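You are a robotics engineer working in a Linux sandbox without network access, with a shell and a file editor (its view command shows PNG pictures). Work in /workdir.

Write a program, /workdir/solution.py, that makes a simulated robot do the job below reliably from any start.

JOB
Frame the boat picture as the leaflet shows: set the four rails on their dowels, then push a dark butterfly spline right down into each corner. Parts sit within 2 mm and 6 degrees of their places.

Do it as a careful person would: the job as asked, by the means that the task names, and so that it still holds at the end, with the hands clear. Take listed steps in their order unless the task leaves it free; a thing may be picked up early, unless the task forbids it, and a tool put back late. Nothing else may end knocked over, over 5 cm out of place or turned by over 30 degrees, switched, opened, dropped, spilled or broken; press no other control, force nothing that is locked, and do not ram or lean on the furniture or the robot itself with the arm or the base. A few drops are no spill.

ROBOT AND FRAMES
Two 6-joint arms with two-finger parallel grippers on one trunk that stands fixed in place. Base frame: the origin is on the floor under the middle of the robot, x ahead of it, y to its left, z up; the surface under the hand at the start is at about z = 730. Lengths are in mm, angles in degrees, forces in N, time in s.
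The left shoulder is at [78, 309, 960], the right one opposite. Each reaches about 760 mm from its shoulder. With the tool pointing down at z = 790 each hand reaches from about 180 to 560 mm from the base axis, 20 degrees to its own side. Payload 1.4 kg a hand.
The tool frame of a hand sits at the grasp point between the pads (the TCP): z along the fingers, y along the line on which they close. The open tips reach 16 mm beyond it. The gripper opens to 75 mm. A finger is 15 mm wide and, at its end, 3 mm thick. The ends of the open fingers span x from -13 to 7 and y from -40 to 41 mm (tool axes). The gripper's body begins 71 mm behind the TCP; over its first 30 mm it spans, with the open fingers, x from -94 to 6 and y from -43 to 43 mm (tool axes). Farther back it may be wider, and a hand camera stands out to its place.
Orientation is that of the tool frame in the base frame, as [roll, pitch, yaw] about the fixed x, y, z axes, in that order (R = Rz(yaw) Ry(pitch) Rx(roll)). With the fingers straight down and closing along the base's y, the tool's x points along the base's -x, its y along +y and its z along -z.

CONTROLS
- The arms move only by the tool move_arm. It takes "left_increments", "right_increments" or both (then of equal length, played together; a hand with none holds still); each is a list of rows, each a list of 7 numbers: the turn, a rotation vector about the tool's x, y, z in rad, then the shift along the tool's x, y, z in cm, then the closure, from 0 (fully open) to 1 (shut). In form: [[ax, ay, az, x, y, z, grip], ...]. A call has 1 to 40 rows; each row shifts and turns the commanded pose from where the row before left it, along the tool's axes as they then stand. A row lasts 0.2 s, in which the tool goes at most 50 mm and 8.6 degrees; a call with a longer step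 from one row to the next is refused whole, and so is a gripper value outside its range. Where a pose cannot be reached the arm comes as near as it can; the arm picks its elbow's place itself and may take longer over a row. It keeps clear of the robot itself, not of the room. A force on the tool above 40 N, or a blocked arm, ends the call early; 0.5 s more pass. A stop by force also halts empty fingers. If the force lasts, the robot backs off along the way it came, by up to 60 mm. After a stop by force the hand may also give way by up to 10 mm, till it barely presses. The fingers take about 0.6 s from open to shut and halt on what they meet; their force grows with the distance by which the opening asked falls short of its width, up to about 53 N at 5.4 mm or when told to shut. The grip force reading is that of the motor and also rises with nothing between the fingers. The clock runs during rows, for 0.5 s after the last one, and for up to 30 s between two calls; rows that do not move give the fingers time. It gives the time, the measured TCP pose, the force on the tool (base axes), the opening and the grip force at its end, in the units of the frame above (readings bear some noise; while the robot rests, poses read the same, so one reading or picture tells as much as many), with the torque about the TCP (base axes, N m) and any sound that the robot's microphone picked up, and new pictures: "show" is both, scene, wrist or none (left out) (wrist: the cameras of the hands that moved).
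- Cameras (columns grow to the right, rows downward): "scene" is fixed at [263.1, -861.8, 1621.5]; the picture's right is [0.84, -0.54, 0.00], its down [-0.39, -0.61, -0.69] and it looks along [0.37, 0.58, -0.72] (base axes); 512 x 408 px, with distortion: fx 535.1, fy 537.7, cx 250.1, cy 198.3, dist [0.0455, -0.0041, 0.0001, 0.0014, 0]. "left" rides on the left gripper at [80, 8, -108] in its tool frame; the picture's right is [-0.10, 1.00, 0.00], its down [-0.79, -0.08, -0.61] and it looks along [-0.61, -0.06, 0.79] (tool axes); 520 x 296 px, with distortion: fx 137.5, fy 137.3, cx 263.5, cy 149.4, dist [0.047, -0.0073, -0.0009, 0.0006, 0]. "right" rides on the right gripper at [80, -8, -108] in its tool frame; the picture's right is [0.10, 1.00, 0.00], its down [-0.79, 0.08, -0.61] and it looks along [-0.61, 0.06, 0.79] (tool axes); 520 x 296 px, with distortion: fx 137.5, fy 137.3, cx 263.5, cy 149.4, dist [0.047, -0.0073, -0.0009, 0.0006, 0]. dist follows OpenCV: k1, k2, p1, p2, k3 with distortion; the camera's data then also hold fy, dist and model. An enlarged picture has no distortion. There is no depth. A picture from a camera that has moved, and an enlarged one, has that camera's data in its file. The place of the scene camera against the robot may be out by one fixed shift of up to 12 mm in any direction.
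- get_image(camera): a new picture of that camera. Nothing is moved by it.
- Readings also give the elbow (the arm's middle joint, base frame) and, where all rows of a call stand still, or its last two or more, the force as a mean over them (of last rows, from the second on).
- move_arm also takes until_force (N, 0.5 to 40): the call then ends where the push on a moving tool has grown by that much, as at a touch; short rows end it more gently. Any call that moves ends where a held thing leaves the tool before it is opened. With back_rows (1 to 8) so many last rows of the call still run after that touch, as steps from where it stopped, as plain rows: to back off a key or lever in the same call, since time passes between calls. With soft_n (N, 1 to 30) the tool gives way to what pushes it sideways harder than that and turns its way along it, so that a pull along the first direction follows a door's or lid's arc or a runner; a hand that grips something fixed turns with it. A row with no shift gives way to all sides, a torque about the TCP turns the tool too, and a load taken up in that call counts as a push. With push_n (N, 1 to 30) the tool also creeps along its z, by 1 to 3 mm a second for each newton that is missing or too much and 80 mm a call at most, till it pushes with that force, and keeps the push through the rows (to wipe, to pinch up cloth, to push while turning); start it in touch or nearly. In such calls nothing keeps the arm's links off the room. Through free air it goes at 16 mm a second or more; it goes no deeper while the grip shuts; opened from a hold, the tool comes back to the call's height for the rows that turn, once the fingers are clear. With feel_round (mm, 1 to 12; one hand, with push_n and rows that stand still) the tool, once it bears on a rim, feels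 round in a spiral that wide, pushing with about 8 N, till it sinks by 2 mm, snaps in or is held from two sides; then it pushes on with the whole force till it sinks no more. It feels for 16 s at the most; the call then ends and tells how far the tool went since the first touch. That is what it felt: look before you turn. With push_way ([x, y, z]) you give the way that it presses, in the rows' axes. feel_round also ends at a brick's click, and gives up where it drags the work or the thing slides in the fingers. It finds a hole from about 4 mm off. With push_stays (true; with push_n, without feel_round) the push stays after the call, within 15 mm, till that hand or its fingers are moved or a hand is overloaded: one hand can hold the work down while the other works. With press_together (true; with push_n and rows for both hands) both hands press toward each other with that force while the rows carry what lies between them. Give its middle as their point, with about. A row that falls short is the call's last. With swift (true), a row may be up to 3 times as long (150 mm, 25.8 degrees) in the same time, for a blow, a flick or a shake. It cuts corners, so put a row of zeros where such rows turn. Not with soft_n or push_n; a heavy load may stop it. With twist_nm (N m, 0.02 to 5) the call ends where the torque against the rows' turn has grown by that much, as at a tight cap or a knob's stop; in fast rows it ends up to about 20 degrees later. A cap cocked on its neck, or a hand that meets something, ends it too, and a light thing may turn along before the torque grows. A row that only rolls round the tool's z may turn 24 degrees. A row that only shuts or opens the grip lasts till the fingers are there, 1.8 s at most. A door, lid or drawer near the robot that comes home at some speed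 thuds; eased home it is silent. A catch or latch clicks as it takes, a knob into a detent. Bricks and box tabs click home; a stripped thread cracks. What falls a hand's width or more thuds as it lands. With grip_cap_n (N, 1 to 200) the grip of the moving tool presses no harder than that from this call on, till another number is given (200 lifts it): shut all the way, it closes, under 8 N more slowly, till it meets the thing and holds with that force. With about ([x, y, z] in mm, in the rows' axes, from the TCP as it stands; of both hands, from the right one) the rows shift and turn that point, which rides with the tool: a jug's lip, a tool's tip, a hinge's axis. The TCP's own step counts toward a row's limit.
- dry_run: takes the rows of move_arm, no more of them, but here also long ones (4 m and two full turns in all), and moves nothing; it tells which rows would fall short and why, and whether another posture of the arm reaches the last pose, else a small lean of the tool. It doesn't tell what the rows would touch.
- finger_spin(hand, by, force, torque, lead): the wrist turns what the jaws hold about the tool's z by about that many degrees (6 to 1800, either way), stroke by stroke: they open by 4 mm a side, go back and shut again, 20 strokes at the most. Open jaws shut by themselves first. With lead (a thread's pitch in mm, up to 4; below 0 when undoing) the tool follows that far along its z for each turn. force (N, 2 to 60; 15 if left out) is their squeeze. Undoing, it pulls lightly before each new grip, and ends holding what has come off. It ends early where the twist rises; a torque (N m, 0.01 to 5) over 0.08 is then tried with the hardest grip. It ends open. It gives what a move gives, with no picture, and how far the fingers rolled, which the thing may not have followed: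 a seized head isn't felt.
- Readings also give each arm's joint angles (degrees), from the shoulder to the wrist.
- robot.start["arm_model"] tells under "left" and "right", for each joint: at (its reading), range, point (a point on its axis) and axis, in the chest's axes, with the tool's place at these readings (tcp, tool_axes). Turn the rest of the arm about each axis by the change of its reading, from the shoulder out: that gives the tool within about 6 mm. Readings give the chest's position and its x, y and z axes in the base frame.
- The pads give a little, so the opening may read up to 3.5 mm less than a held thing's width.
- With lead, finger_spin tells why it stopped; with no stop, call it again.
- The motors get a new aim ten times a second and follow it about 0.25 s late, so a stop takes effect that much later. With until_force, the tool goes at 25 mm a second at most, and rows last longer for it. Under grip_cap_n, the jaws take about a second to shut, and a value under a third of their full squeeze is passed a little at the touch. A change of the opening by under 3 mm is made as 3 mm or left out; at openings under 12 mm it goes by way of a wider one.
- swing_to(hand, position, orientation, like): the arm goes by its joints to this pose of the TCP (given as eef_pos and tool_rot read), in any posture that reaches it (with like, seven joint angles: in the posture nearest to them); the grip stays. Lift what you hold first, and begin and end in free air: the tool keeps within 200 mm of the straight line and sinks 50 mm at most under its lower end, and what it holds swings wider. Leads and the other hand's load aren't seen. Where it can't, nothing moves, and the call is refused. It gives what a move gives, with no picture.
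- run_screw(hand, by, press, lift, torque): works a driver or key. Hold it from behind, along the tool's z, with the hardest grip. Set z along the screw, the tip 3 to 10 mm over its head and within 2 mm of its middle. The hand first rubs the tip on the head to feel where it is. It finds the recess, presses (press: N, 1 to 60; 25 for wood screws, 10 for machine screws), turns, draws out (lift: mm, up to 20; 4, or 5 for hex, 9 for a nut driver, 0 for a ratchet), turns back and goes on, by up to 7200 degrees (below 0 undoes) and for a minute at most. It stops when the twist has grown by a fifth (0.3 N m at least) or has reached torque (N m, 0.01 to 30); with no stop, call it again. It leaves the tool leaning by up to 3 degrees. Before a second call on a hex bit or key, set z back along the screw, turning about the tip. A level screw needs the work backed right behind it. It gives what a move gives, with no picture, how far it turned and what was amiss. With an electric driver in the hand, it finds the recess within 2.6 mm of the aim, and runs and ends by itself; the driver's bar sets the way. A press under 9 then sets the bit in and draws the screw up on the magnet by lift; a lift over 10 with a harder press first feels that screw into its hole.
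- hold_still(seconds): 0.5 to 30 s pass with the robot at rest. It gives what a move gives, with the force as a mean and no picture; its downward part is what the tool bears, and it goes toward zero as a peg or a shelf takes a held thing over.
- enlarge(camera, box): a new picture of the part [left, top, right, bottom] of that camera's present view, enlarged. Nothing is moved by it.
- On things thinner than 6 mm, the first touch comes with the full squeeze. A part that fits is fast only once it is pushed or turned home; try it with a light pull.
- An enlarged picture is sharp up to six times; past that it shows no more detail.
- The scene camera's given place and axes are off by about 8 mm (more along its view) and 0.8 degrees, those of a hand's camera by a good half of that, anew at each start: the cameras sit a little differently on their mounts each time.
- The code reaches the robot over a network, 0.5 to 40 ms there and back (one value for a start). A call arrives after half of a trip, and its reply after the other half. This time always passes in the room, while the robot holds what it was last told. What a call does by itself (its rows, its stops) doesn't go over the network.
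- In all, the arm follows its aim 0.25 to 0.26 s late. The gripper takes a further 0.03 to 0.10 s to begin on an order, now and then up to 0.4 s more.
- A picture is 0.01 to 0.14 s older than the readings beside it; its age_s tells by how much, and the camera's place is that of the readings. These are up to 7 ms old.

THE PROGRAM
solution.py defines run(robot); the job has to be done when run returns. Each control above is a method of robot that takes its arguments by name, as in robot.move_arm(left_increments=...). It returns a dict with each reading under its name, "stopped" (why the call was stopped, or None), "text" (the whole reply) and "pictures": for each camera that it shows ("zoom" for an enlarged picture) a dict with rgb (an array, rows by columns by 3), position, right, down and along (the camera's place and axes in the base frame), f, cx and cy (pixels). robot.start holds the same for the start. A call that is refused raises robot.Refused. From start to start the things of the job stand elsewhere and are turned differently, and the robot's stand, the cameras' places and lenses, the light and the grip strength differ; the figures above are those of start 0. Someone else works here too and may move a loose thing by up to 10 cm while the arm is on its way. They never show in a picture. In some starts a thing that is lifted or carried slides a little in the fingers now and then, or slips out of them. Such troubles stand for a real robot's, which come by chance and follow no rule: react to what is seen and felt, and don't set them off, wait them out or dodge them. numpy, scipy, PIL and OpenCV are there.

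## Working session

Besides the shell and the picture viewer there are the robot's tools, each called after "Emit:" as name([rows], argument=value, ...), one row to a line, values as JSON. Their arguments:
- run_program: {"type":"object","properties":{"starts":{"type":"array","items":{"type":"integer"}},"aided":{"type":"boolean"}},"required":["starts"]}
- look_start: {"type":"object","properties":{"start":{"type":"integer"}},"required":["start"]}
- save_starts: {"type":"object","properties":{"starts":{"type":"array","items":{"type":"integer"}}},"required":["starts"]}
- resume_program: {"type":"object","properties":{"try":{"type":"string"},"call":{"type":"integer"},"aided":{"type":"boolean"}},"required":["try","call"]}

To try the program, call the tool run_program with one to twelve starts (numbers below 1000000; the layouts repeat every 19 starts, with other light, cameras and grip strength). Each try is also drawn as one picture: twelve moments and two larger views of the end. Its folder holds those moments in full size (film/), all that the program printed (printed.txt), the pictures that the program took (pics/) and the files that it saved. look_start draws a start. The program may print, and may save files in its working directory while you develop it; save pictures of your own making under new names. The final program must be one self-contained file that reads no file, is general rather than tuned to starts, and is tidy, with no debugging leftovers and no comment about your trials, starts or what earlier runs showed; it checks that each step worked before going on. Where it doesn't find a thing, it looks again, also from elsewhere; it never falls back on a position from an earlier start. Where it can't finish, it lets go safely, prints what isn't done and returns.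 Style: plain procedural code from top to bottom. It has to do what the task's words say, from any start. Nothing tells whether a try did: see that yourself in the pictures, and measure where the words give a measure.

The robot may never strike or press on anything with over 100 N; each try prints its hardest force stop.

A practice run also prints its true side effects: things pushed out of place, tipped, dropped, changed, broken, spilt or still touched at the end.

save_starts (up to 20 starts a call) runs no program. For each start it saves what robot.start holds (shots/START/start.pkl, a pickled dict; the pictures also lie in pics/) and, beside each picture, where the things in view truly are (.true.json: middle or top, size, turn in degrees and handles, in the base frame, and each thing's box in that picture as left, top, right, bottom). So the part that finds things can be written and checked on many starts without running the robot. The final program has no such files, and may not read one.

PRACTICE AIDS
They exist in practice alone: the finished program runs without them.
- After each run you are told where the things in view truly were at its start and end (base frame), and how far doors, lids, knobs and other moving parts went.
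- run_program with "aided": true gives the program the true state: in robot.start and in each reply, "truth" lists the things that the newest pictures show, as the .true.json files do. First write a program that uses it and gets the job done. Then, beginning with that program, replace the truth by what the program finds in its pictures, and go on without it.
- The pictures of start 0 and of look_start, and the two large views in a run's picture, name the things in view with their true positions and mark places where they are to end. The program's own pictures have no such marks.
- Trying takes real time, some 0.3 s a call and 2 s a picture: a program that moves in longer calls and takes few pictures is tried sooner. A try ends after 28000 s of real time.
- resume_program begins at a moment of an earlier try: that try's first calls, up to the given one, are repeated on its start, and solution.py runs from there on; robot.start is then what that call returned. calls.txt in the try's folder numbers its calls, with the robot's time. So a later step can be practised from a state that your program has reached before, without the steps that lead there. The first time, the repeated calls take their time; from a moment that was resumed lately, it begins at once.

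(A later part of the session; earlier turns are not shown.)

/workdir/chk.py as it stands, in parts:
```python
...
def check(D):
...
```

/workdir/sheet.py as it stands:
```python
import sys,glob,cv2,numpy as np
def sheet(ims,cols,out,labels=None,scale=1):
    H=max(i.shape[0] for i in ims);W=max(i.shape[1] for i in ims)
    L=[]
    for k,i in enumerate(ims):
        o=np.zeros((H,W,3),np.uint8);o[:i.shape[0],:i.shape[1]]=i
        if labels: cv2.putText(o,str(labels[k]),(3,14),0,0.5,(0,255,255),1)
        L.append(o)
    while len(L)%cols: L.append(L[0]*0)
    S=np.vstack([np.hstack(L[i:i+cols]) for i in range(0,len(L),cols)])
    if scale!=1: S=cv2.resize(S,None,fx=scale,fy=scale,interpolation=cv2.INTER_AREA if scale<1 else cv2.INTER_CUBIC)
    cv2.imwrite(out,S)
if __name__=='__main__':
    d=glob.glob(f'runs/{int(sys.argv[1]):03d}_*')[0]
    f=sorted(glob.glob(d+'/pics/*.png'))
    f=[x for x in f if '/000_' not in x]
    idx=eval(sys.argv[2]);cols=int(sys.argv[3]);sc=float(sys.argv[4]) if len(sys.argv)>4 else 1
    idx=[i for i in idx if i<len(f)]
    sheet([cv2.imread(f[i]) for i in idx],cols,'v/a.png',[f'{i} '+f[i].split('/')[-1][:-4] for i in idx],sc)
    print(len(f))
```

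Emit:
run_program(starts=[436,437,439,440,441,442,443,444,445,446,447,448])

```text
start 436: the program ran to its end; ended at 1130 s after 1028 calls; force stops 0; side effects: none; picture: runs/057_start436/film.png
truly, at the start (base frame, mm): boat picture middle [693.0, -18.0, 744.0], turned -88.0 degrees; long rail middle [677.0, 291.0, 746.0], turned -87.0 degrees; short rail middle [567.0, 291.0, 746.0], turned -100.0 degrees; butterfly spline middle [434.0, 299.0, 742.0], turned -65.0 degrees; butterfly spline middle [485.0, 142.0, 742.0], turned 34.0 degrees; long rail middle [654.0, -383.0, 746.0], turned -118.0 degrees; short rail middle [592.0, -309.0, 746.0], turned 80.0 degrees; butterfly spline middle [498.0, -226.0, 751.0], turned -119.0 degrees; butterfly spline middle [512.0, -322.0, 751.0], turned -18.0 degrees
truly, at the end (base frame, mm): boat picture middle [381.0, 35.0, 744.0], turned -86.0 degrees; long rail middle [458.0, 40.0, 751.0], turned 93.0 degrees; short rail middle [375.0, 131.0, 751.0], turned -176.0 degrees; butterfly spline middle [301.0, 123.0, 756.0], turned -131.0 degrees; butterfly spline middle [449.0, 133.0, 756.0], turned 138.0 degrees; long rail middle [304.0, 30.0, 751.0], turned -87.0 degrees; short rail middle [387.0, -61.0, 751.0], turned 4.0 degrees; butterfly spline middle [312.0, -63.0, 756.0], turned -41.0 degrees; butterfly spline middle [460.0, -52.0, 756.0], turned -131.0 degrees; right rail board middle [585.0, -318.0, 734.0], turned -103.0 degrees; left rail board middle [597.0, 286.0, 734.0], turned -87.0 degrees
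The picture is framed.

start 437: the program ran to its end; ended at 882 s after 786 calls; force stops 0; side effects: none; picture: runs/057_start437/film.png
truly, at the start (base frame, mm): boat picture middle [614.0, -62.0, 744.0], turned -165.0 degrees; long rail middle [628.0, 230.0, 746.0], turned -90.0 degrees; short rail middle [553.0, 220.0, 746.0], turned -87.0 degrees; butterfly spline middle [478.0, 250.0, 751.0], turned -80.0 degrees; butterfly spline middle [366.0, 134.0, 742.0], turned 4.0 degrees; long rail middle [614.0, -413.0, 746.0], turned 98.0 degrees; short rail middle [541.0, -347.0, 746.0], turned 82.0 degrees; butterfly spline middle [455.0, -240.0, 751.0], turned 49.0 degrees; butterfly spline middle [458.0, -346.0, 751.0], turned -131.0 degrees; left rail board middle [548.0, 230.0, 734.0], turned -90.0 degrees; right rail board middle [534.0, -356.0, 734.0], turned -101.0 degrees
truly, at the end (base frame, mm): boat picture middle [370.0, 8.0, 744.0], turned -177.0 degrees; long rail middle [366.0, 85.0, 751.0], turned -177.0 degrees; short rail middle [466.0, 13.0, 751.0], turned 93.0 degrees; butterfly spline middle [459.0, 87.0, 756.0], turned 138.0 degrees; long rail middle [374.0, -69.0, 751.0], turned 3.0 degrees; short rail middle [274.0, 2.0, 751.0], turned -87.0 degrees; butterfly spline middle [282.0, -72.0, 756.0], turned 138.0 degrees; butterfly spline middle [467.0, -60.0, 756.0], turned -132.0 degrees; right rail board middle [534.0, -356.0, 734.0], turned -101.0 degrees; left rail board middle [548.0, 230.0, 734.0], turned -90.0 degrees
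The picture is framed.

start 439: the program ran to its end; ended at 1124 s after 933 calls; force stops 0; side effects: none; picture: runs/057_start439/film.png
truly, at the start (base frame, mm): boat picture middle [714.0, 91.0, 744.0], turned -84.0 degrees; long rail middle [694.0, 408.0, 745.0], turned 75.0 degrees; short rail middle [569.0, 379.0, 746.0], turned -95.0 degrees; butterfly spline middle [499.0, 419.0, 751.0], turned -88.0 degrees; butterfly spline middle [481.0, 302.0, 751.0], turned -62.0 degrees; long rail middle [647.0, -263.0, 746.0], turned -64.0 degrees; short rail middle [548.0, -194.0, 746.0], turned -88.0 degrees; butterfly spline middle [463.0, -168.0, 751.0], turned -51.0 degrees; butterfly spline middle [465.0, -217.0, 751.0], turned -75.0 degrees; right rail board middle [560.0, -216.0, 734.0], turned -93.0 degrees; left rail board middle [566.0, 389.0, 734.0], turned -98.0 degrees
truly, at the end (base frame, mm): boat picture middle [372.0, 34.0, 744.0], turned -86.0 degrees; long rail middle [449.0, 39.0, 751.0], turned 94.0 degrees; short rail middle [365.0, 130.0, 751.0], turned -176.0 degrees; butterfly spline middle [440.0, 132.0, 756.0], turned -40.0 degrees; butterfly spline middle [291.0, 122.0, 756.0], turned -131.0 degrees; long rail middle [295.0, 29.0, 751.0], turned -86.0 degrees; short rail middle [378.0, -62.0, 751.0], turned 4.0 degrees; butterfly spline middle [304.0, -64.0, 756.0], turned -41.0 degrees; butterfly spline middle [452.0, -54.0, 756.0], turned -131.0 degrees; left rail board middle [565.0, 389.0, 734.0], turned -98.0 degrees; right rail board middle [560.0, -217.0, 734.0], turned -93.0 degrees
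The picture is framed.

start 440: the program ran to its end; ended at 1009 s after 834 calls; force stops 0; side effects: none; picture: runs/057_start440/film.png
truly, at the start (base frame, mm): boat picture middle [535.0, 149.0, 744.0], turned -101.0 degrees; long rail middle [659.0, 471.0, 744.0], turned -131.0 degrees; short rail middle [512.0, 447.0, 746.0], turned 77.0 degrees; butterfly spline middle [454.0, 484.0, 751.0], turned -85.0 degrees; butterfly spline middle [414.0, 396.0, 751.0], turned -91.0 degrees; long rail middle [618.0, -203.0, 746.0], turned 75.0 degrees; short rail middle [548.0, -174.0, 746.0], turned 78.0 degrees; butterfly spline middle [409.0, -4.0, 742.0], turned -44.0 degrees; butterfly spline middle [468.0, -183.0, 751.0], turned -20.0 degrees; right rail board middle [541.0, -182.0, 734.0], turned -105.0 degrees; left rail board middle [522.0, 457.0, 734.0], turned -95.0 degrees
truly, at the end (base frame, mm): boat picture middle [389.0, 51.0, 744.0], turned -128.0 degrees; long rail middle [328.0, 98.0, 751.0], turned -128.0 degrees; short rail middle [448.0, 127.0, 751.0], turned 142.0 degrees; butterfly spline middle [388.0, 170.0, 756.0], turned -172.0 degrees; butterfly spline middle [504.0, 79.0, 756.0], turned -83.0 degrees; long rail middle [450.0, 3.0, 751.0], turned 52.0 degrees; short rail middle [330.0, -26.0, 751.0], turned -38.0 degrees; butterfly spline middle [391.0, -69.0, 756.0], turned 7.0 degrees; butterfly spline middle [273.0, 23.0, 756.0], turned -83.0 degrees; left rail board middle [522.0, 457.0, 734.0], turned -95.0 degrees; right rail board middle [541.0, -182.0, 734.0], turned -105.0 degrees
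The picture is framed.

start 441: the program ran to its end; ended at 888 s after 747 calls; force stops 0; side effects: none; picture: runs/057_start441/film.png
truly, at the start (base frame, mm): boat picture middle [611.0, 88.0, 744.0], turned 10.0 degrees; long rail middle [628.0, 380.0, 746.0], turned -90.0 degrees; short rail middle [519.0, 384.0, 746.0], turned -93.0 degrees; butterfly spline middle [478.0, 400.0, 751.0], turned -80.0 degrees; butterfly spline middle [382.0, 316.0, 742.0], turned -53.0 degrees; long rail middle [625.0, -233.0, 746.0], turned 95.0 degrees; short rail middle [550.0, -230.0, 746.0], turned 98.0 degrees; butterfly spline middle [355.0, -117.0, 742.0], turned -74.0 degrees; butterfly spline middle [477.0, -265.0, 751.0], turned 0.0 degrees; right rail board middle [546.0, -240.0, 734.0], turned -85.0 degrees; left rail board middle [548.0, 380.0, 734.0], turned -90.0 degrees
truly, at the end (base frame, mm): boat picture middle [382.0, 42.0, 744.0], turned 49.0 degrees; long rail middle [324.0, 93.0, 751.0], turned -131.0 degrees; short rail middle [445.0, 114.0, 751.0], turned 139.0 degrees; butterfly spline middle [388.0, 161.0, 756.0], turned -176.0 degrees; butterfly spline middle [499.0, 63.0, 756.0], turned -86.0 degrees; long rail middle [440.0, -9.0, 751.0], turned 49.0 degrees; short rail middle [319.0, -30.0, 751.0], turned -41.0 degrees; butterfly spline middle [377.0, -77.0, 756.0], turned 4.0 degrees; butterfly spline middle [265.0, 21.0, 756.0], turned 93.0 degrees; left rail board middle [548.0, 380.0, 734.0], turned -90.0 degrees; right rail board middle [546.0, -240.0, 734.0], turned -85.0 degrees
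The picture is framed.

start 442: the program ran to its end; ended at 858 s after 733 calls; force stops 0; side effects: none; picture: runs/057_start442/film.png
truly, at the start (base frame, mm): boat picture middle [516.0, 19.0, 744.0], turned -90.0 degrees; long rail middle [646.0, 333.0, 746.0], turned 59.0 degrees; short rail middle [488.0, 391.0, 746.0], turned -173.0 degrees; butterfly spline middle [437.0, 295.0, 751.0], turned -23.0 degrees; butterfly spline middle [416.0, 203.0, 751.0], turned 46.0 degrees; long rail middle [604.0, -277.0, 746.0], turned 90.0 degrees; short rail middle [529.0, -267.0, 746.0], turned 93.0 degrees; butterfly spline middle [424.0, -181.0, 751.0], turned 69.0 degrees; butterfly spline middle [454.0, -297.0, 751.0], turned -5.0 degrees; right rail board middle [524.0, -277.0, 734.0], turned -90.0 degrees; left rail board middle [523.0, 297.0, 734.0], turned -96.0 degrees
truly, at the end (base frame, mm): boat picture middle [389.0, -25.0, 744.0], turned -105.0 degrees; long rail middle [314.0, -5.0, 751.0], turned -104.0 degrees; short rail middle [413.0, 68.0, 751.0], turned 166.0 degrees; butterfly spline middle [340.0, 83.0, 756.0], turned -152.0 degrees; butterfly spline middle [485.0, 47.0, 756.0], turned 120.0 degrees; long rail middle [464.0, -44.0, 751.0], turned 75.0 degrees; short rail middle [364.0, -117.0, 751.0], turned -14.0 degrees; butterfly spline middle [293.0, -96.0, 756.0], turned 120.0 degrees; butterfly spline middle [437.0, -133.0, 756.0], turned -150.0 degrees; right rail board middle [523.0, -279.0, 734.0], turned -90.0 degrees; left rail board middle [523.0, 297.0, 734.0], turned -96.0 degrees
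The picture is framed.

start 443: the program ran to its end; ended at 979 s after 940 calls; force stops 0; side effects: none; picture: runs/057_start443/film.png
truly, at the start (base frame, mm): boat picture middle [579.0, 69.0, 744.0], turned 80.0 degrees; long rail middle [597.0, 433.0, 746.0], turned -1.0 degrees; short rail middle [493.0, 290.0, 746.0], turned -33.0 degrees; butterfly spline middle [463.0, 388.0, 751.0], turned -79.0 degrees; butterfly spline middle [388.0, 238.0, 742.0], turned -92.0 degrees; long rail middle [629.0, -258.0, 746.0], turned 78.0 degrees; short rail middle [544.0, -257.0, 746.0], turned 77.0 degrees; butterfly spline middle [457.0, -143.0, 751.0], turned -170.0 degrees; butterfly spline middle [464.0, -266.0, 751.0], turned -21.0 degrees; left rail board middle [534.0, 370.0, 734.0], turned -89.0 degrees; right rail board middle [537.0, -265.0, 734.0], turned -106.0 degrees
truly, at the end (base frame, mm): boat picture middle [372.0, 49.0, 744.0], turned 98.0 degrees; long rail middle [448.0, 59.0, 751.0], turned 98.0 degrees; short rail middle [359.0, 144.0, 751.0], turned -173.0 degrees; butterfly spline middle [433.0, 151.0, 756.0], turned -38.0 degrees; butterfly spline middle [286.0, 131.0, 756.0], turned -126.0 degrees; long rail middle [296.0, 38.0, 751.0], turned -82.0 degrees; short rail middle [385.0, -47.0, 751.0], turned 8.0 degrees; butterfly spline middle [311.0, -54.0, 756.0], turned -37.0 degrees; butterfly spline middle [458.0, -33.0, 756.0], turned -127.0 degrees; left rail board middle [534.0, 370.0, 734.0], turned -89.0 degrees; right rail board middle [537.0, -265.0, 734.0], turned -106.0 degrees
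A long rail slipped out of the left hand.
A long rail slipped out of the left hand.
The picture is framed.

start 444: the program ran to its end; ended at 962 s after 789 calls; force stops 0; side effects: none; picture: runs/057_start444/film.png
truly, at the start (base frame, mm): boat picture middle [501.0, 116.0, 744.0], turned -165.0 degrees; long rail middle [603.0, 444.0, 746.0], turned 82.0 degrees; short rail middle [534.0, 393.0, 746.0], turned -77.0 degrees; butterfly spline middle [455.0, 410.0, 751.0], turned -70.0 degrees; butterfly spline middle [455.0, 315.0, 751.0], turned -141.0 degrees; long rail middle [628.0, -190.0, 746.0], turned 90.0 degrees; short rail middle [558.0, -202.0, 746.0], turned -82.0 degrees; butterfly spline middle [409.0, -91.0, 736.0], turned -93.0 degrees; butterfly spline middle [479.0, -185.0, 751.0], turned 179.0 degrees; left rail board middle [527.0, 402.0, 734.0], turned -80.0 degrees; right rail board middle [548.0, -190.0, 734.0], turned -90.0 degrees
truly, at the end (base frame, mm): boat picture middle [377.0, 37.0, 744.0], turned -171.0 degrees; long rail middle [365.0, 113.0, 751.0], turned -171.0 degrees; short rail middle [471.0, 51.0, 751.0], turned 99.0 degrees; butterfly spline middle [457.0, 124.0, 756.0], turned -36.0 degrees; butterfly spline middle [273.0, 96.0, 756.0], turned -126.0 degrees; long rail middle [388.0, -40.0, 751.0], turned 8.0 degrees; short rail middle [281.0, 22.0, 751.0], turned -81.0 degrees; butterfly spline middle [481.0, -22.0, 756.0], turned -127.0 degrees; butterfly spline middle [296.0, -51.0, 756.0], turned -36.0 degrees; left rail board middle [527.0, 402.0, 734.0], turned -80.0 degrees; right rail board middle [548.0, -190.0, 734.0], turned -90.0 degrees
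A short rail slipped out of the right hand.
The picture is framed.

start 445: the program ran to its end; ended at 955 s after 783 calls; force stops 0; side effects: none; picture: runs/057_start445/film.png
truly, at the start (base frame, mm): boat picture middle [622.0, 4.0, 744.0], turned -38.0 degrees; long rail middle [615.0, 299.0, 746.0], turned -103.0 degrees; short rail middle [532.0, 329.0, 746.0], turned 89.0 degrees; butterfly spline middle [473.0, 353.0, 751.0], turned -93.0 degrees; butterfly spline middle [423.0, 255.0, 751.0], turned 4.0 degrees; long rail middle [602.0, -362.0, 746.0], turned 60.0 degrees; short rail middle [512.0, -288.0, 746.0], turned 90.0 degrees; butterfly spline middle [425.0, -251.0, 751.0], turned -146.0 degrees; butterfly spline middle [431.0, -351.0, 751.0], turned -111.0 degrees; right rail board middle [507.0, -298.0, 734.0], turned -93.0 degrees; left rail board middle [537.0, 317.0, 734.0], turned -103.0 degrees
truly, at the end (base frame, mm): boat picture middle [393.0, -38.0, 744.0], turned -99.0 degrees; long rail middle [317.0, -26.0, 751.0], turned -98.0 degrees; short rail middle [408.0, 57.0, 751.0], turned 171.0 degrees; butterfly spline middle [333.0, 65.0, 756.0], turned -144.0 degrees; butterfly spline middle [481.0, 42.0, 756.0], turned 126.0 degrees; long rail middle [470.0, -49.0, 751.0], turned 81.0 degrees; short rail middle [379.0, -133.0, 751.0], turned -8.0 degrees; butterfly spline middle [306.0, -119.0, 756.0], turned -53.0 degrees; butterfly spline middle [452.0, -141.0, 756.0], turned -144.0 degrees; left rail board middle [537.0, 317.0, 734.0], turned -103.0 degrees; right rail board middle [507.0, -298.0, 734.0], turned -93.0 degrees
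The picture is framed.

start 446: the program ran to its end; ended at 968 s after 886 calls; force stops 0; side effects: none; picture: runs/057_start446/film.png
truly, at the start (base frame, mm): boat picture middle [610.0, 62.0, 744.0], turned -5.0 degrees; long rail middle [620.0, 342.0, 746.0], turned -84.0 degrees; short rail middle [547.0, 325.0, 746.0], turned -81.0 degrees; butterfly spline middle [473.0, 328.0, 751.0], turned -26.0 degrees; butterfly spline middle [412.0, 205.0, 736.0], turned -92.0 degrees; long rail middle [611.0, -311.0, 746.0], turned -79.0 degrees; short rail middle [506.0, -314.0, 746.0], turned 98.0 degrees; butterfly spline middle [429.0, -147.0, 751.0], turned -142.0 degrees; butterfly spline middle [445.0, -300.0, 751.0], turned -21.0 degrees; right rail board middle [521.0, -263.0, 734.0], turned -92.0 degrees; left rail board middle [541.0, 334.0, 734.0], turned -84.0 degrees
truly, at the end (base frame, mm): boat picture middle [381.0, 1.0, 744.0], turned 9.0 degrees; long rail middle [369.0, 77.0, 751.0], turned -172.0 degrees; short rail middle [476.0, 16.0, 751.0], turned 99.0 degrees; butterfly spline middle [277.0, 60.0, 756.0], turned -125.0 degrees; butterfly spline middle [461.0, 88.0, 756.0], turned -36.0 degrees; long rail middle [393.0, -75.0, 751.0], turned 9.0 degrees; short rail middle [286.0, -14.0, 751.0], turned -81.0 degrees; butterfly spline middle [300.0, -87.0, 756.0], turned -36.0 degrees; butterfly spline middle [484.0, -58.0, 756.0], turned -126.0 degrees; left rail board middle [541.0, 334.0, 734.0], turned -84.0 degrees; right rail board middle [521.0, -263.0, 734.0], turned -92.0 degrees
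A short rail slipped out of the right hand.
The picture is framed.

start 447: the program ran to its end; ended at 870 s after 680 calls; force stops 0; side effects: none; picture: runs/057_start447/film.png
truly, at the start (base frame, mm): boat picture middle [533.0, 29.0, 744.0], turned 154.0 degrees; long rail middle [669.0, 407.0, 746.0], turned 51.0 degrees; short rail middle [554.0, 322.0, 746.0], turned -86.0 degrees; butterfly spline middle [460.0, 413.0, 751.0], turned 161.0 degrees; butterfly spline middle [472.0, 286.0, 751.0], turned -36.0 degrees; long rail middle [655.0, -287.0, 746.0], turned -70.0 degrees; short rail middle [547.0, -247.0, 746.0], turned 93.0 degrees; butterfly spline middle [412.0, -140.0, 741.0], turned 84.0 degrees; butterfly spline middle [472.0, -277.0, 751.0], turned -5.0 degrees; left rail board middle [548.0, 332.0, 734.0], turned -89.0 degrees; right rail board middle [542.0, -257.0, 734.0], turned -90.0 degrees
truly, at the end (base frame, mm): boat picture middle [384.0, 30.0, 744.0], turned -175.0 degrees; long rail middle [377.0, 106.0, 751.0], turned -175.0 degrees; short rail middle [480.0, 37.0, 751.0], turned 95.0 degrees; butterfly spline middle [285.0, 96.0, 756.0], turned 50.0 degrees; butterfly spline middle [470.0, 110.0, 756.0], turned -40.0 degrees; long rail middle [391.0, -47.0, 751.0], turned 4.0 degrees; short rail middle [288.0, 22.0, 751.0], turned -85.0 degrees; butterfly spline middle [484.0, -37.0, 756.0], turned -130.0 degrees; butterfly spline middle [297.0, -52.0, 756.0], turned -40.0 degrees; left rail board middle [548.0, 332.0, 734.0], turned -89.0 degrees; right rail board middle [542.0, -257.0, 734.0], turned -90.0 degrees
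The picture is framed.

start 448: the program ran to its end; ended at 934 s after 797 calls; force stops 0; side effects: none; picture: runs/057_start448/film.png
truly, at the start (base frame, mm): boat picture middle [630.0, 65.0, 744.0], turned 17.0 degrees; long rail middle [667.0, 417.0, 745.0], turned -64.0 degrees; short rail middle [535.0, 384.0, 746.0], turned -96.0 degrees; butterfly spline middle [463.0, 464.0, 751.0], turned 63.0 degrees; butterfly spline middle [444.0, 296.0, 751.0], turned 15.0 degrees; long rail middle [615.0, -239.0, 746.0], turned 77.0 degrees; short rail middle [531.0, -260.0, 746.0], turned 71.0 degrees; butterfly spline middle [416.0, -68.0, 741.0], turned -111.0 degrees; butterfly spline middle [464.0, -226.0, 751.0], turned -18.0 degrees; right rail board middle [537.0, -221.0, 734.0], turned -103.0 degrees; left rail board middle [531.0, 395.0, 734.0], turned -99.0 degrees
truly, at the end (base frame, mm): boat picture middle [379.0, 32.0, 744.0], turned 67.0 degrees; long rail middle [308.0, 62.0, 751.0], turned -113.0 degrees; short rail middle [417.0, 120.0, 751.0], turned 156.0 degrees; butterfly spline middle [348.0, 147.0, 756.0], turned 21.0 degrees; butterfly spline middle [484.0, 87.0, 756.0], turned 112.0 degrees; long rail middle [450.0, 1.0, 751.0], turned 67.0 degrees; short rail middle [341.0, -57.0, 751.0], turned -24.0 degrees; butterfly spline middle [411.0, -83.0, 756.0], turned 21.0 degrees; butterfly spline middle [274.0, -24.0, 756.0], turned -68.0 degrees; left rail board middle [530.0, 396.0, 734.0], turned -99.0 degrees; right rail board middle [537.0, -221.0, 734.0], turned -103.0 degrees
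A long rail slipped out of the left hand.
The picture is framed.
```

```bash
cd /workdir; cat > c57.py <<'E'
from chk import check
check({
436:"381 35 -86|458 40 93,304 30 -87|375 131 -176,387 -61 4|301 123 -131,449 133 138,312 -63 -41,460 -52 -131",
437:"370 8 -177|366 85 -177,374 -69 3|466 13 93,274 2 -87|459 87 138,282 -72 138,467 -60 -132",
439:"372 34 -86|449 39 94,295 29 -86|365 130 -176,378 -62 4|440 132 -40,291 122 -131,304 -64 -41,452 -54 -131",
440:"389 51 -128|328 98 -128,450 3 52|448 127 142,330 -26 -38|388 170 -172,504 79 -83,391 -69 7,273 23 -83",
441:"382 42 49|324 93 -131,440 -9 49|445 114 139,319 -30 -41|388 161 -176,499 63 -86,377 -77 4,265 21 93",
442:"389 -25 -105|314 -5 -104,464 -44 75|413 68 166,364 -117 -14|340 83 -152,485 47 120,293 -96 120,437 -133 -150",
443:"372 49 98|448 59 98,296 38 -82|359 144 -173,385 -47 8|433 151 -38,286 131 -126,311 -54 -37,458 -33 -127",
444:"377 37 -171|365 113 -171,388 -40 8|471 51 99,281 22 -81|457 124 -36,273 96 -126,481 -22 -127,296 -51 -36",
445:"393 -38 -99|317 -26 -98,470 -49 81|408 57 171,379 -133 -8|333 65 -144,481 42 126,306 -119 -53,452 -141 -144",
446:"381 1 9|369 77 -172,393 -75 9|476 16 99,286 -14 -81|277 60 -125,461 88 -36,300 -87 -36,484 -58 -126",
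447:"384 30 -175|377 106 -175,391 -47 4|480 37 95,288 22 -85|285 96 50,470 110 -40,484 -37 -130,297 -52 -40",
448:"379 32 67|308 62 -113,450 1 67|417 120 156,341 -57 -24|348 147 21,484 87 112,411 -83 21,274 -24 -68"})
E
python c57.py; cat pq.py; tail -45 runs/057_start437/calls.txt | tr '\n' ';'
```

```text
436 worst 1.3 mm 0.7 deg
437 worst 0.8 mm 0.4 deg
439 worst 0.8 mm 1.0 deg
440 worst 1.2 mm 0.6 deg
441 worst 0.6 mm 0.8 deg
442 worst 1.2 mm 2.4 deg
443 worst 0.9 mm 1.2 deg
444 worst 1.2 mm 0.8 deg
445 worst 1.1 mm 0.7 deg
446 worst 0.8 mm 1.1 deg
447 worst 1.5 mm 0.7 deg
448 worst 1.1 mm 0.6 deg
"""pq.py RUN START first last step cols scale: enlarged pictures of a clean run, by order, labelled with time"""
import sys,glob,cv2
from sheet import sheet
no,st,a,b,step,cols=map(int,sys.argv[1:7]);sc=float(sys.argv[7]);d=f'runs/{no:03d}_start{st}'
F=sorted(glob.glob(d+'/pics/*_zoom.png'),key=lambda f:int(f.split('/')[-1].split('_')[0]))
T=[l.split() for l in open(d+'/calls.txt') if 'enlarge' in l]
P=[(f,t) for f,t in zip(F,T) if a<=float(t[1])<=b][::step]
sheet([cv2.imread(f) for f,t in P],cols,'v/a.png',[t[1] for f,t in P],sc);print(len(P))
742 833.0 s move_arm;743 834.1 s move_arm;744 835.1 s move_arm;745 836.0 s move_arm;746 837.3 s move_arm;747 838.6 s move_arm;748 840.0 s move_arm;749 841.3 s move_arm;750 842.6 s move_arm;751 843.9 s move_arm;752 845.3 s move_arm;753 847.4 s move_arm;754 850.7 s move_arm;755 850.7 s enlarge;756 850.9 s enlarge;757 853.6 s move_arm;758 853.6 s enlarge;759 853.7 s enlarge;760 855.8 s move_arm;761 855.8 s enlarge;762 855.9 s enlarge;763 856.0 s enlarge;764 858.2 s move_arm;765 858.2 s enlarge;766 858.3 s enlarge;767 862.5 s move_arm;768 866.6 s move_arm;769 866.6 s enlarge;770 866.7 s enlarge;771 866.7 s enlarge;772 869.6 s move_arm;773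 869.6 s enlarge;774 869.7 s enlarge;775 869.7 s enlarge;776 872.9 s move_arm;777 872.9 s enlarge;778 873.0 s enlarge;779 875.1 s move_arm;780 875.2 s enlarge;781 875.3 s enlarge;782 875.3 s enlarge;783 877.5 s move_arm;784 877.5 s enlarge;785 877.6 s enlarge;786 881.5 s move_arm;
```

```bash
cd /workdir; python pq.py 57 437 850 882 1 4 0.6
```

```text
22
```

View /workdir/v/a.png

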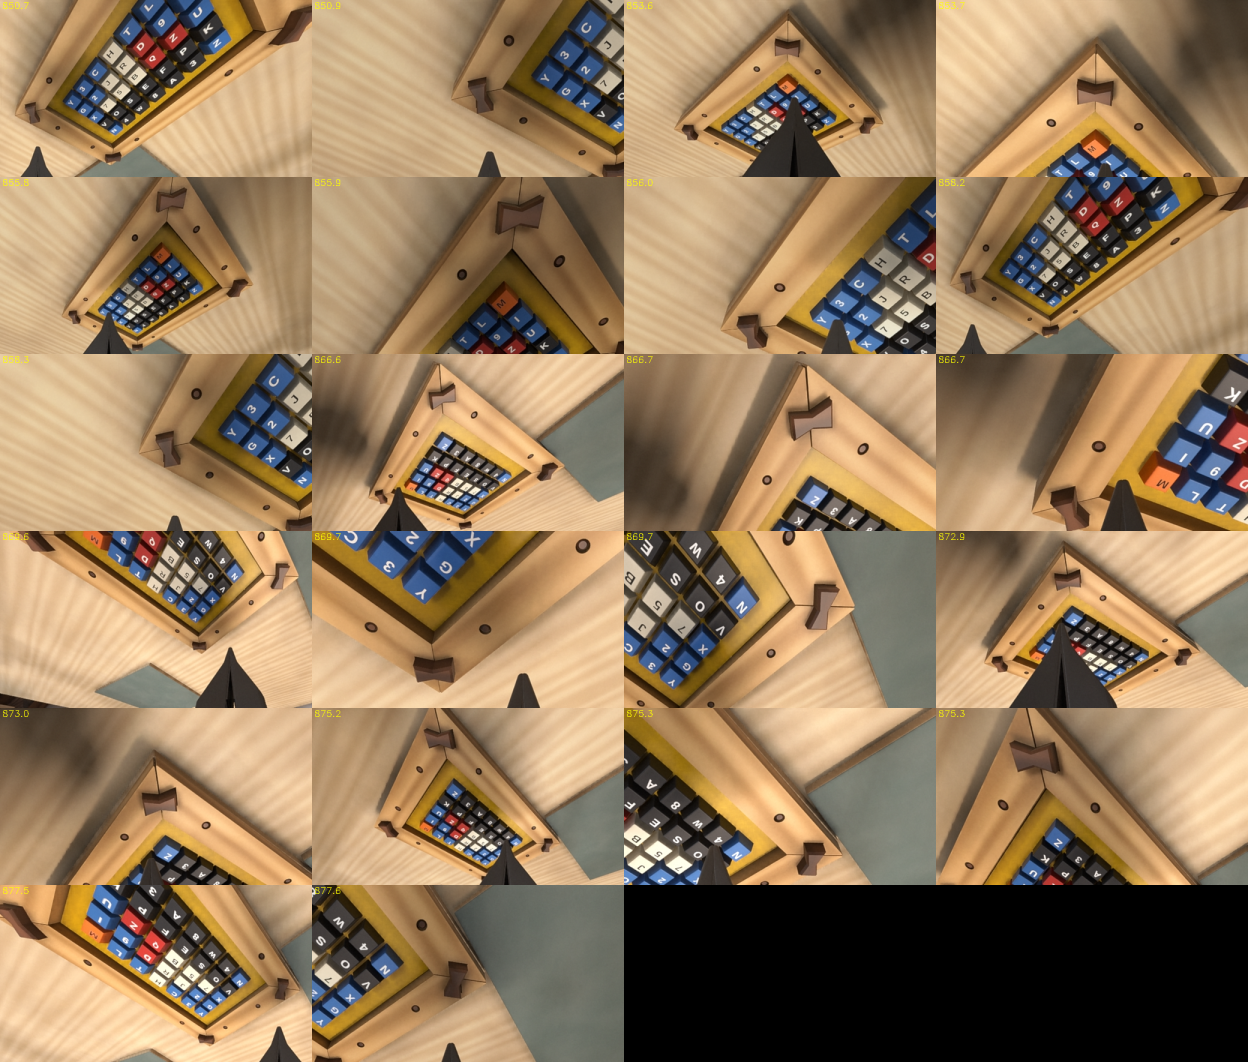

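Emit:
run_program(starts=[449,450,451,452,453,454,455,456,458,459,460,461])

```text
start 449: the program ran to its end; ended at 960 s after 779 calls; force stops 0; side effects: none; picture: runs/058_start449/film.png
truly, at the start (base frame, mm): boat picture middle [612.0, -2.0, 744.0], turned -161.0 degrees; long rail middle [656.0, 335.0, 746.0], turned -90.0 degrees; short rail middle [581.0, 325.0, 746.0], turned -87.0 degrees; butterfly spline middle [511.0, 411.0, 751.0], turned -176.0 degrees; butterfly spline middle [467.0, 297.0, 751.0], turned 81.0 degrees; long rail middle [656.0, -278.0, 746.0], turned 89.0 degrees; short rail middle [575.0, -237.0, 746.0], turned 101.0 degrees; butterfly spline middle [382.0, -104.0, 742.0], turned 34.0 degrees; butterfly spline middle [410.0, -297.0, 742.0], turned -13.0 degrees; left rail board middle [576.0, 335.0, 734.0], turned -90.0 degrees
truly, at the end (base frame, mm): boat picture middle [375.0, -8.0, 744.0], turned 172.0 degrees; long rail middle [386.0, 69.0, 751.0], turned 172.0 degrees; short rail middle [280.0, 5.0, 751.0], turned -98.0 degrees; butterfly spline middle [293.0, 78.0, 756.0], turned -143.0 degrees; butterfly spline middle [478.0, 53.0, 756.0], turned 127.0 degrees; long rail middle [364.0, -84.0, 751.0], turned -8.0 degrees; short rail middle [470.0, -21.0, 751.0], turned 82.0 degrees; butterfly spline middle [457.0, -93.0, 756.0], turned 37.0 degrees; butterfly spline middle [272.0, -69.0, 756.0], turned -53.0 degrees; left rail board middle [576.0, 335.0, 734.0], turned -90.0 degrees; right rail board middle [575.0, -277.0, 734.0], turned -90.0 degrees
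The picture is framed.

start 450: the program ran to its end; ended at 828 s after 689 calls; force stops 0; side effects: none; picture: runs/058_start450/film.png
truly, at the start (base frame, mm): boat picture middle [563.0, 27.0, 744.0], turned 10.0 degrees; long rail middle [663.0, 367.0, 745.0], turned -23.0 degrees; short rail middle [538.0, 322.0, 746.0], turned -76.0 degrees; butterfly spline middle [428.0, 327.0, 751.0], turned -164.0 degrees; butterfly spline middle [455.0, 194.0, 751.0], turned -49.0 degrees; long rail middle [617.0, -268.0, 746.0], turned 77.0 degrees; short rail middle [546.0, -241.0, 746.0], turned 80.0 degrees; butterfly spline middle [460.0, -133.0, 751.0], turned 9.0 degrees; butterfly spline middle [466.0, -254.0, 751.0], turned -18.0 degrees; left rail board middle [532.0, 331.0, 734.0], turned -79.0 degrees; right rail board middle [539.0, -250.0, 734.0], turned -103.0 degrees
truly, at the end (base frame, mm): boat picture middle [375.0, 12.0, 744.0], turned 10.0 degrees; long rail middle [361.0, 88.0, 751.0], turned -170.0 degrees; short rail middle [470.0, 29.0, 751.0], turned 101.0 degrees; butterfly spline middle [270.0, 69.0, 756.0], turned -124.0 degrees; butterfly spline middle [453.0, 101.0, 756.0], turned -35.0 degrees; long rail middle [389.0, -64.0, 751.0], turned 10.0 degrees; short rail middle [280.0, -5.0, 751.0], turned -80.0 degrees; butterfly spline middle [296.0, -77.0, 756.0], turned 146.0 degrees; butterfly spline middle [480.0, -43.0, 756.0], turned -124.0 degrees; left rail board middle [531.0, 331.0, 734.0], turned -79.0 degrees; right rail board middle [539.0, -250.0, 734.0], turned -103.0 degrees
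The picture is framed.

start 451: the program ran to its end; ended at 917 s after 773 calls; force stops 0; side effects: none; picture: runs/058_start451/film.png
truly, at the start (base frame, mm): boat picture middle [623.0, 67.0, 744.0], turned -163.0 degrees; long rail middle [659.0, 377.0, 746.0], turned -82.0 degrees; short rail middle [549.0, 347.0, 746.0], turned -93.0 degrees; butterfly spline middle [477.0, 337.0, 751.0], turned 140.0 degrees; butterfly spline middle [446.0, 250.0, 751.0], turned -98.0 degrees; long rail middle [625.0, -296.0, 746.0], turned 119.0 degrees; short rail middle [525.0, -248.0, 746.0], turned 93.0 degrees; butterfly spline middle [427.0, -180.0, 751.0], turned 97.0 degrees; butterfly spline middle [450.0, -278.0, 751.0], turned -5.0 degrees; left rail board middle [545.0, 358.0, 734.0], turned -96.0 degrees; right rail board middle [520.0, -258.0, 734.0], turned -90.0 degrees
truly, at the end (base frame, mm): boat picture middle [365.0, 69.0, 744.0], turned -75.0 degrees; long rail middle [439.0, 89.0, 751.0], turned 105.0 degrees; short rail middle [340.0, 162.0, 751.0], turned -165.0 degrees; butterfly spline middle [412.0, 178.0, 756.0], turned 150.0 degrees; butterfly spline middle [269.0, 140.0, 756.0], turned -121.0 degrees; long rail middle [290.0, 49.0, 751.0], turned -75.0 degrees; short rail middle [390.0, -24.0, 751.0], turned 15.0 degrees; butterfly spline middle [317.0, -40.0, 756.0], turned 150.0 degrees; butterfly spline middle [461.0, -1.0, 756.0], turned 60.0 degrees; left rail board middle [545.0, 358.0, 734.0], turned -96.0 degrees; right rail board middle [520.0, -258.0, 734.0], turned -90.0 degrees
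The picture is framed.

start 452: the program ran to its end; ended at 857 s after 712 calls; force stops 0; side effects: none; picture: runs/058_start452/film.png
truly, at the start (base frame, mm): boat picture middle [634.0, -48.0, 744.0], turned 35.0 degrees; long rail middle [641.0, 323.0, 746.0], turned -69.0 degrees; short rail middle [575.0, 287.0, 746.0], turned -66.0 degrees; butterfly spline middle [467.0, 367.0, 751.0], turned -121.0 degrees; butterfly spline middle [477.0, 227.0, 751.0], turned 51.0 degrees; long rail middle [642.0, -378.0, 746.0], turned 81.0 degrees; short rail middle [570.0, -356.0, 746.0], turned 84.0 degrees; butterfly spline middle [417.0, -200.0, 742.0], turned 175.0 degrees; butterfly spline middle [345.0, -322.0, 742.0], turned -104.0 degrees; right rail board middle [563.0, -365.0, 734.0], turned -99.0 degrees; left rail board middle [566.0, 294.0, 734.0], turned -69.0 degrees
truly, at the end (base frame, mm): boat picture middle [362.0, 18.0, 744.0], turned 85.0 degrees; long rail middle [285.0, 24.0, 751.0], turned -95.0 degrees; short rail middle [370.0, 114.0, 751.0], turned 175.0 degrees; butterfly spline middle [444.0, 105.0, 756.0], turned -50.0 degrees; butterfly spline middle [296.0, 117.0, 756.0], turned 41.0 degrees; long rail middle [439.0, 12.0, 751.0], turned 85.0 degrees; short rail middle [354.0, -77.0, 751.0], turned -5.0 degrees; butterfly spline middle [281.0, -69.0, 756.0], turned 130.0 degrees; butterfly spline middle [428.0, -80.0, 756.0], turned -140.0 degrees; right rail board middle [563.0, -365.0, 734.0], turned -99.0 degrees; left rail board middle [566.0, 294.0, 734.0], turned -69.0 degrees
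The picture is framed.

start 453: the program ran to its end; ended at 955 s after 797 calls; force stops 0; side effects: none; picture: runs/058_start453/film.png
truly, at the start (base frame, mm): boat picture middle [625.0, 35.0, 744.0], turned -16.0 degrees; long rail middle [648.0, 341.0, 746.0], turned 76.0 degrees; short rail middle [587.0, 305.0, 746.0], turned -96.0 degrees; butterfly spline middle [451.0, 399.0, 741.0], turned -88.0 degrees; butterfly spline middle [483.0, 241.0, 751.0], turned 77.0 degrees; long rail middle [678.0, -290.0, 746.0], turned 90.0 degrees; short rail middle [554.0, -227.0, 746.0], turned -19.0 degrees; butterfly spline middle [372.0, -156.0, 742.0], turned 86.0 degrees; butterfly spline middle [528.0, -310.0, 751.0], turned -5.0 degrees; right rail board middle [598.0, -290.0, 734.0], turned -90.0 degrees; left rail board middle [583.0, 315.0, 734.0], turned -99.0 degrees
truly, at the end (base frame, mm): boat picture middle [389.0, -27.0, 744.0], turned -3.0 degrees; long rail middle [393.0, 50.0, 751.0], turned 177.0 degrees; short rail middle [293.0, -23.0, 751.0], turned -93.0 degrees; butterfly spline middle [300.0, 51.0, 756.0], turned -138.0 degrees; butterfly spline middle [486.0, 42.0, 756.0], turned -48.0 degrees; long rail middle [385.0, -104.0, 751.0], turned -3.0 degrees; short rail middle [485.0, -32.0, 751.0], turned 87.0 degrees; butterfly spline middle [292.0, -97.0, 756.0], turned 132.0 degrees; butterfly spline middle [479.0, -105.0, 756.0], turned -138.0 degrees; left rail board middle [583.0, 315.0, 734.0], turned -99.0 degrees; right rail board middle [598.0, -290.0, 734.0], turned -90.0 degrees
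The picture is framed.

start 454: the program ran to its end; ended at 1142 s after 1108 calls; force stops 0; side effects: none; picture: runs/058_start454/film.png
truly, at the start (base frame, mm): boat picture middle [552.0, 92.0, 744.0], turned -150.0 degrees; long rail middle [628.0, 429.0, 746.0], turned -77.0 degrees; short rail middle [557.0, 402.0, 746.0], turned -74.0 degrees; butterfly spline middle [477.0, 414.0, 751.0], turned -67.0 degrees; butterfly spline middle [418.0, 248.0, 742.0], turned -178.0 degrees; long rail middle [625.0, -188.0, 746.0], turned 91.0 degrees; short rail middle [552.0, -238.0, 746.0], turned -77.0 degrees; butterfly spline middle [435.0, -176.0, 751.0], turned 26.0 degrees; butterfly spline middle [475.0, -211.0, 751.0], turned -4.0 degrees; left rail board middle [550.0, 411.0, 734.0], turned -77.0 degrees; right rail board middle [545.0, -190.0, 734.0], turned -89.0 degrees
truly, at the end (base frame, mm): boat picture middle [374.0, 42.0, 744.0], turned -174.0 degrees; long rail middle [366.0, 118.0, 751.0], turned -174.0 degrees; short rail middle [470.0, 52.0, 751.0], turned 97.0 degrees; butterfly spline middle [458.0, 125.0, 756.0], turned -38.0 degrees; butterfly spline middle [273.0, 106.0, 756.0], turned -129.0 degrees; long rail middle [383.0, -35.0, 751.0], turned 6.0 degrees; short rail middle [279.0, 32.0, 751.0], turned -84.0 degrees; butterfly spline middle [290.0, -42.0, 756.0], turned 141.0 degrees; butterfly spline middle [476.0, -22.0, 756.0], turned 51.0 degrees; left rail board middle [550.0, 411.0, 734.0], turned -77.0 degrees; right rail board middle [545.0, -190.0, 734.0], turned -89.0 degrees
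The picture is framed.

start 455: the program ran to its end; ended at 1041 s after 899 calls; force stops 0; side effects: none; picture: runs/058_start455/film.png
truly, at the start (base frame, mm): boat picture middle [693.0, -18.0, 744.0], turned -88.0 degrees; long rail middle [677.0, 291.0, 746.0], turned -87.0 degrees; short rail middle [567.0, 291.0, 746.0], turned -100.0 degrees; butterfly spline middle [434.0, 299.0, 742.0], turned -65.0 degrees; butterfly spline middle [485.0, 142.0, 742.0], turned 34.0 degrees; long rail middle [654.0, -383.0, 746.0], turned -118.0 degrees; short rail middle [592.0, -309.0, 746.0], turned 80.0 degrees; butterfly spline middle [498.0, -226.0, 751.0], turned -119.0 degrees; butterfly spline middle [512.0, -322.0, 751.0], turned -18.0 degrees; left rail board middle [597.0, 286.0, 734.0], turned -87.0 degrees
truly, at the end (base frame, mm): boat picture middle [375.0, -31.0, 744.0], turned -97.0 degrees; long rail middle [298.0, -22.0, 751.0], turned -97.0 degrees; short rail middle [387.0, 64.0, 751.0], turned 173.0 degrees; butterfly spline middle [460.0, 51.0, 756.0], turned -52.0 degrees; butterfly spline middle [314.0, 71.0, 756.0], turned 38.0 degrees; long rail middle [451.0, -41.0, 751.0], turned 83.0 degrees; short rail middle [362.0, -127.0, 751.0], turned -7.0 degrees; butterfly spline middle [437.0, -132.0, 756.0], turned -142.0 degrees; butterfly spline middle [289.0, -114.0, 756.0], turned -53.0 degrees; right rail board middle [585.0, -318.0, 734.0], turned -103.0 degrees; left rail board middle [597.0, 286.0, 734.0], turned -87.0 degrees
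The picture is framed.

start 456: the program ran to its end; ended at 877 s after 748 calls; force stops 0; side effects: none; picture: runs/058_start456/film.png
truly, at the start (base frame, mm): boat picture middle [614.0, -62.0, 744.0], turned -165.0 degrees; long rail middle [628.0, 230.0, 746.0], turned -90.0 degrees; short rail middle [553.0, 220.0, 746.0], turned -87.0 degrees; butterfly spline middle [478.0, 250.0, 751.0], turned -80.0 degrees; butterfly spline middle [366.0, 134.0, 742.0], turned 4.0 degrees; long rail middle [614.0, -413.0, 746.0], turned 98.0 degrees; short rail middle [541.0, -347.0, 746.0], turned 82.0 degrees; butterfly spline middle [455.0, -240.0, 751.0], turned 49.0 degrees; butterfly spline middle [458.0, -346.0, 751.0], turned -131.0 degrees; left rail board middle [548.0, 230.0, 734.0], turned -90.0 degrees; right rail board middle [534.0, -356.0, 734.0], turned -101.0 degrees
truly, at the end (base frame, mm): boat picture middle [365.0, -19.0, 744.0], turned 175.0 degrees; long rail middle [372.0, 58.0, 751.0], turned 175.0 degrees; short rail middle [269.0, -11.0, 751.0], turned -95.0 degrees; butterfly spline middle [279.0, 63.0, 756.0], turned -137.0 degrees; butterfly spline middle [464.0, 47.0, 756.0], turned 130.0 degrees; long rail middle [359.0, -96.0, 751.0], turned -4.0 degrees; short rail middle [461.0, -27.0, 751.0], turned 85.0 degrees; butterfly spline middle [266.0, -85.0, 756.0], turned 131.0 degrees; butterfly spline middle [452.0, -100.0, 756.0], turned -141.0 degrees; right rail board middle [534.0, -356.0, 734.0], turned -101.0 degrees; left rail board middle [548.0, 230.0, 734.0], turned -90.0 degrees
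The picture is framed.

start 458: the program ran to its end; ended at 1055 s after 941 calls; force stops 0; side effects: none; picture: runs/058_start458/film.png
truly, at the start (base frame, mm): boat picture middle [714.0, 91.0, 744.0], turned -84.0 degrees; long rail middle [694.0, 408.0, 745.0], turned 75.0 degrees; short rail middle [569.0, 379.0, 746.0], turned -95.0 degrees; butterfly spline middle [499.0, 419.0, 751.0], turned -88.0 degrees; butterfly spline middle [481.0, 302.0, 751.0], turned -62.0 degrees; long rail middle [647.0, -263.0, 746.0], turned -64.0 degrees; short rail middle [548.0, -194.0, 746.0], turned -88.0 degrees; butterfly spline middle [463.0, -168.0, 751.0], turned -51.0 degrees; butterfly spline middle [465.0, -217.0, 751.0], turned -75.0 degrees; right rail board middle [560.0, -216.0, 734.0], turned -93.0 degrees
truly, at the end (base frame, mm): boat picture middle [380.0, 45.0, 744.0], turned -83.0 degrees; long rail middle [457.0, 54.0, 751.0], turned 97.0 degrees; short rail middle [369.0, 140.0, 751.0], turned -174.0 degrees; butterfly spline middle [443.0, 145.0, 756.0], turned -38.0 degrees; butterfly spline middle [296.0, 130.0, 756.0], turned -129.0 degrees; long rail middle [304.0, 36.0, 751.0], turned -84.0 degrees; short rail middle [391.0, -51.0, 751.0], turned 6.0 degrees; butterfly spline middle [317.0, -56.0, 756.0], turned -38.0 degrees; butterfly spline middle [464.0, -39.0, 756.0], turned -128.0 degrees; left rail board middle [565.0, 389.0, 734.0], turned -98.0 degrees; right rail board middle [560.0, -216.0, 734.0], turned -93.0 degrees
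The picture is framed.

start 459: the program ran to its end; ended at 956 s after 799 calls; force stops 0; side effects: none; picture: runs/058_start459/film.png
truly, at the start (base frame, mm): boat picture middle [535.0, 149.0, 744.0], turned -101.0 degrees; long rail middle [659.0, 471.0, 744.0], turned -131.0 degrees; short rail middle [512.0, 447.0, 746.0], turned 77.0 degrees; butterfly spline middle [454.0, 484.0, 751.0], turned -85.0 degrees; butterfly spline middle [414.0, 396.0, 751.0], turned -91.0 degrees; long rail middle [618.0, -203.0, 746.0], turned 75.0 degrees; short rail middle [548.0, -174.0, 746.0], turned 78.0 degrees; butterfly spline middle [409.0, -4.0, 742.0], turned -44.0 degrees; butterfly spline middle [468.0, -183.0, 751.0], turned -20.0 degrees; left rail board middle [522.0, 457.0, 734.0], turned -95.0 degrees; right rail board middle [541.0, -182.0, 734.0], turned -105.0 degrees
truly, at the end (base frame, mm): boat picture middle [390.0, 64.0, 744.0], turned -133.0 degrees; long rail middle [334.0, 116.0, 751.0], turned -133.0 degrees; short rail middle [456.0, 134.0, 751.0], turned 137.0 degrees; butterfly spline middle [400.0, 182.0, 756.0], turned -178.0 degrees; butterfly spline middle [508.0, 81.0, 756.0], turned -88.0 degrees; long rail middle [447.0, 11.0, 751.0], turned 47.0 degrees; short rail middle [325.0, -7.0, 751.0], turned -43.0 degrees; butterfly spline middle [381.0, -55.0, 756.0], turned 2.0 degrees; butterfly spline middle [272.0, 45.0, 756.0], turned -88.0 degrees; left rail board middle [522.0, 457.0, 734.0], turned -95.0 degrees; right rail board middle [541.0, -182.0, 734.0], turned -105.0 degrees
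The picture is framed.

start 460: the program ran to its end; ended at 948 s after 818 calls; force stops 0; side effects: none; picture: runs/058_start460/film.png
truly, at the start (base frame, mm): boat picture middle [611.0, 88.0, 744.0], turned 10.0 degrees; long rail middle [628.0, 380.0, 746.0], turned -90.0 degrees; short rail middle [519.0, 384.0, 746.0], turned -93.0 degrees; butterfly spline middle [478.0, 400.0, 751.0], turned -80.0 degrees; butterfly spline middle [382.0, 316.0, 742.0], turned -53.0 degrees; long rail middle [625.0, -233.0, 746.0], turned 95.0 degrees; short rail middle [550.0, -230.0, 746.0], turned 98.0 degrees; butterfly spline middle [355.0, -117.0, 742.0], turned -74.0 degrees; butterfly spline middle [477.0, -265.0, 751.0], turned 0.0 degrees; right rail board middle [546.0, -240.0, 734.0], turned -85.0 degrees; left rail board middle [548.0, 380.0, 734.0], turned -90.0 degrees
truly, at the end (base frame, mm): boat picture middle [380.0, 35.0, 744.0], turned 94.0 degrees; long rail middle [457.0, 40.0, 751.0], turned 94.0 degrees; short rail middle [373.0, 130.0, 751.0], turned -176.0 degrees; butterfly spline middle [447.0, 132.0, 756.0], turned -41.0 degrees; butterfly spline middle [300.0, 122.0, 756.0], turned -131.0 degrees; long rail middle [303.0, 29.0, 751.0], turned -86.0 degrees; short rail middle [387.0, -61.0, 751.0], turned 4.0 degrees; butterfly spline middle [313.0, -64.0, 756.0], turned -40.0 degrees; butterfly spline middle [461.0, -52.0, 756.0], turned 49.0 degrees; left rail board middle [548.0, 380.0, 734.0], turned -90.0 degrees; right rail board middle [545.0, -240.0, 734.0], turned -85.0 degrees
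A short rail slipped out of the left hand.
The picture is framed.

start 461: the program ran to its end; ended at 865 s after 730 calls; force stops 0; side effects: none; picture: runs/058_start461/film.png
truly, at the start (base frame, mm): boat picture middle [516.0, 19.0, 744.0], turned -90.0 degrees; long rail middle [646.0, 333.0, 746.0], turned 59.0 degrees; short rail middle [488.0, 391.0, 746.0], turned -173.0 degrees; butterfly spline middle [437.0, 295.0, 751.0], turned -23.0 degrees; butterfly spline middle [416.0, 203.0, 751.0], turned 46.0 degrees; long rail middle [604.0, -277.0, 746.0], turned 90.0 degrees; short rail middle [529.0, -267.0, 746.0], turned 93.0 degrees; butterfly spline middle [424.0, -181.0, 751.0], turned 69.0 degrees; butterfly spline middle [454.0, -297.0, 751.0], turned -5.0 degrees; left rail board middle [523.0, 297.0, 734.0], turned -96.0 degrees; right rail board middle [524.0, -277.0, 734.0], turned -90.0 degrees
truly, at the end (base frame, mm): boat picture middle [386.0, -25.0, 744.0], turned -105.0 degrees; long rail middle [311.0, -5.0, 751.0], turned -105.0 degrees; short rail middle [410.0, 68.0, 751.0], turned 165.0 degrees; butterfly spline middle [338.0, 84.0, 756.0], turned -150.0 degrees; butterfly spline middle [481.0, 45.0, 756.0], turned 120.0 degrees; long rail middle [460.0, -45.0, 751.0], turned 75.0 degrees; short rail middle [361.0, -118.0, 751.0], turned -15.0 degrees; butterfly spline middle [291.0, -96.0, 756.0], turned 120.0 degrees; butterfly spline middle [433.0, -134.0, 756.0], turned -150.0 degrees; left rail board middle [524.0, 297.0, 734.0], turned -96.0 degrees; right rail board middle [523.0, -279.0, 734.0], turned -89.0 degrees
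A long rail slipped out of the left hand.
The picture is framed.
```

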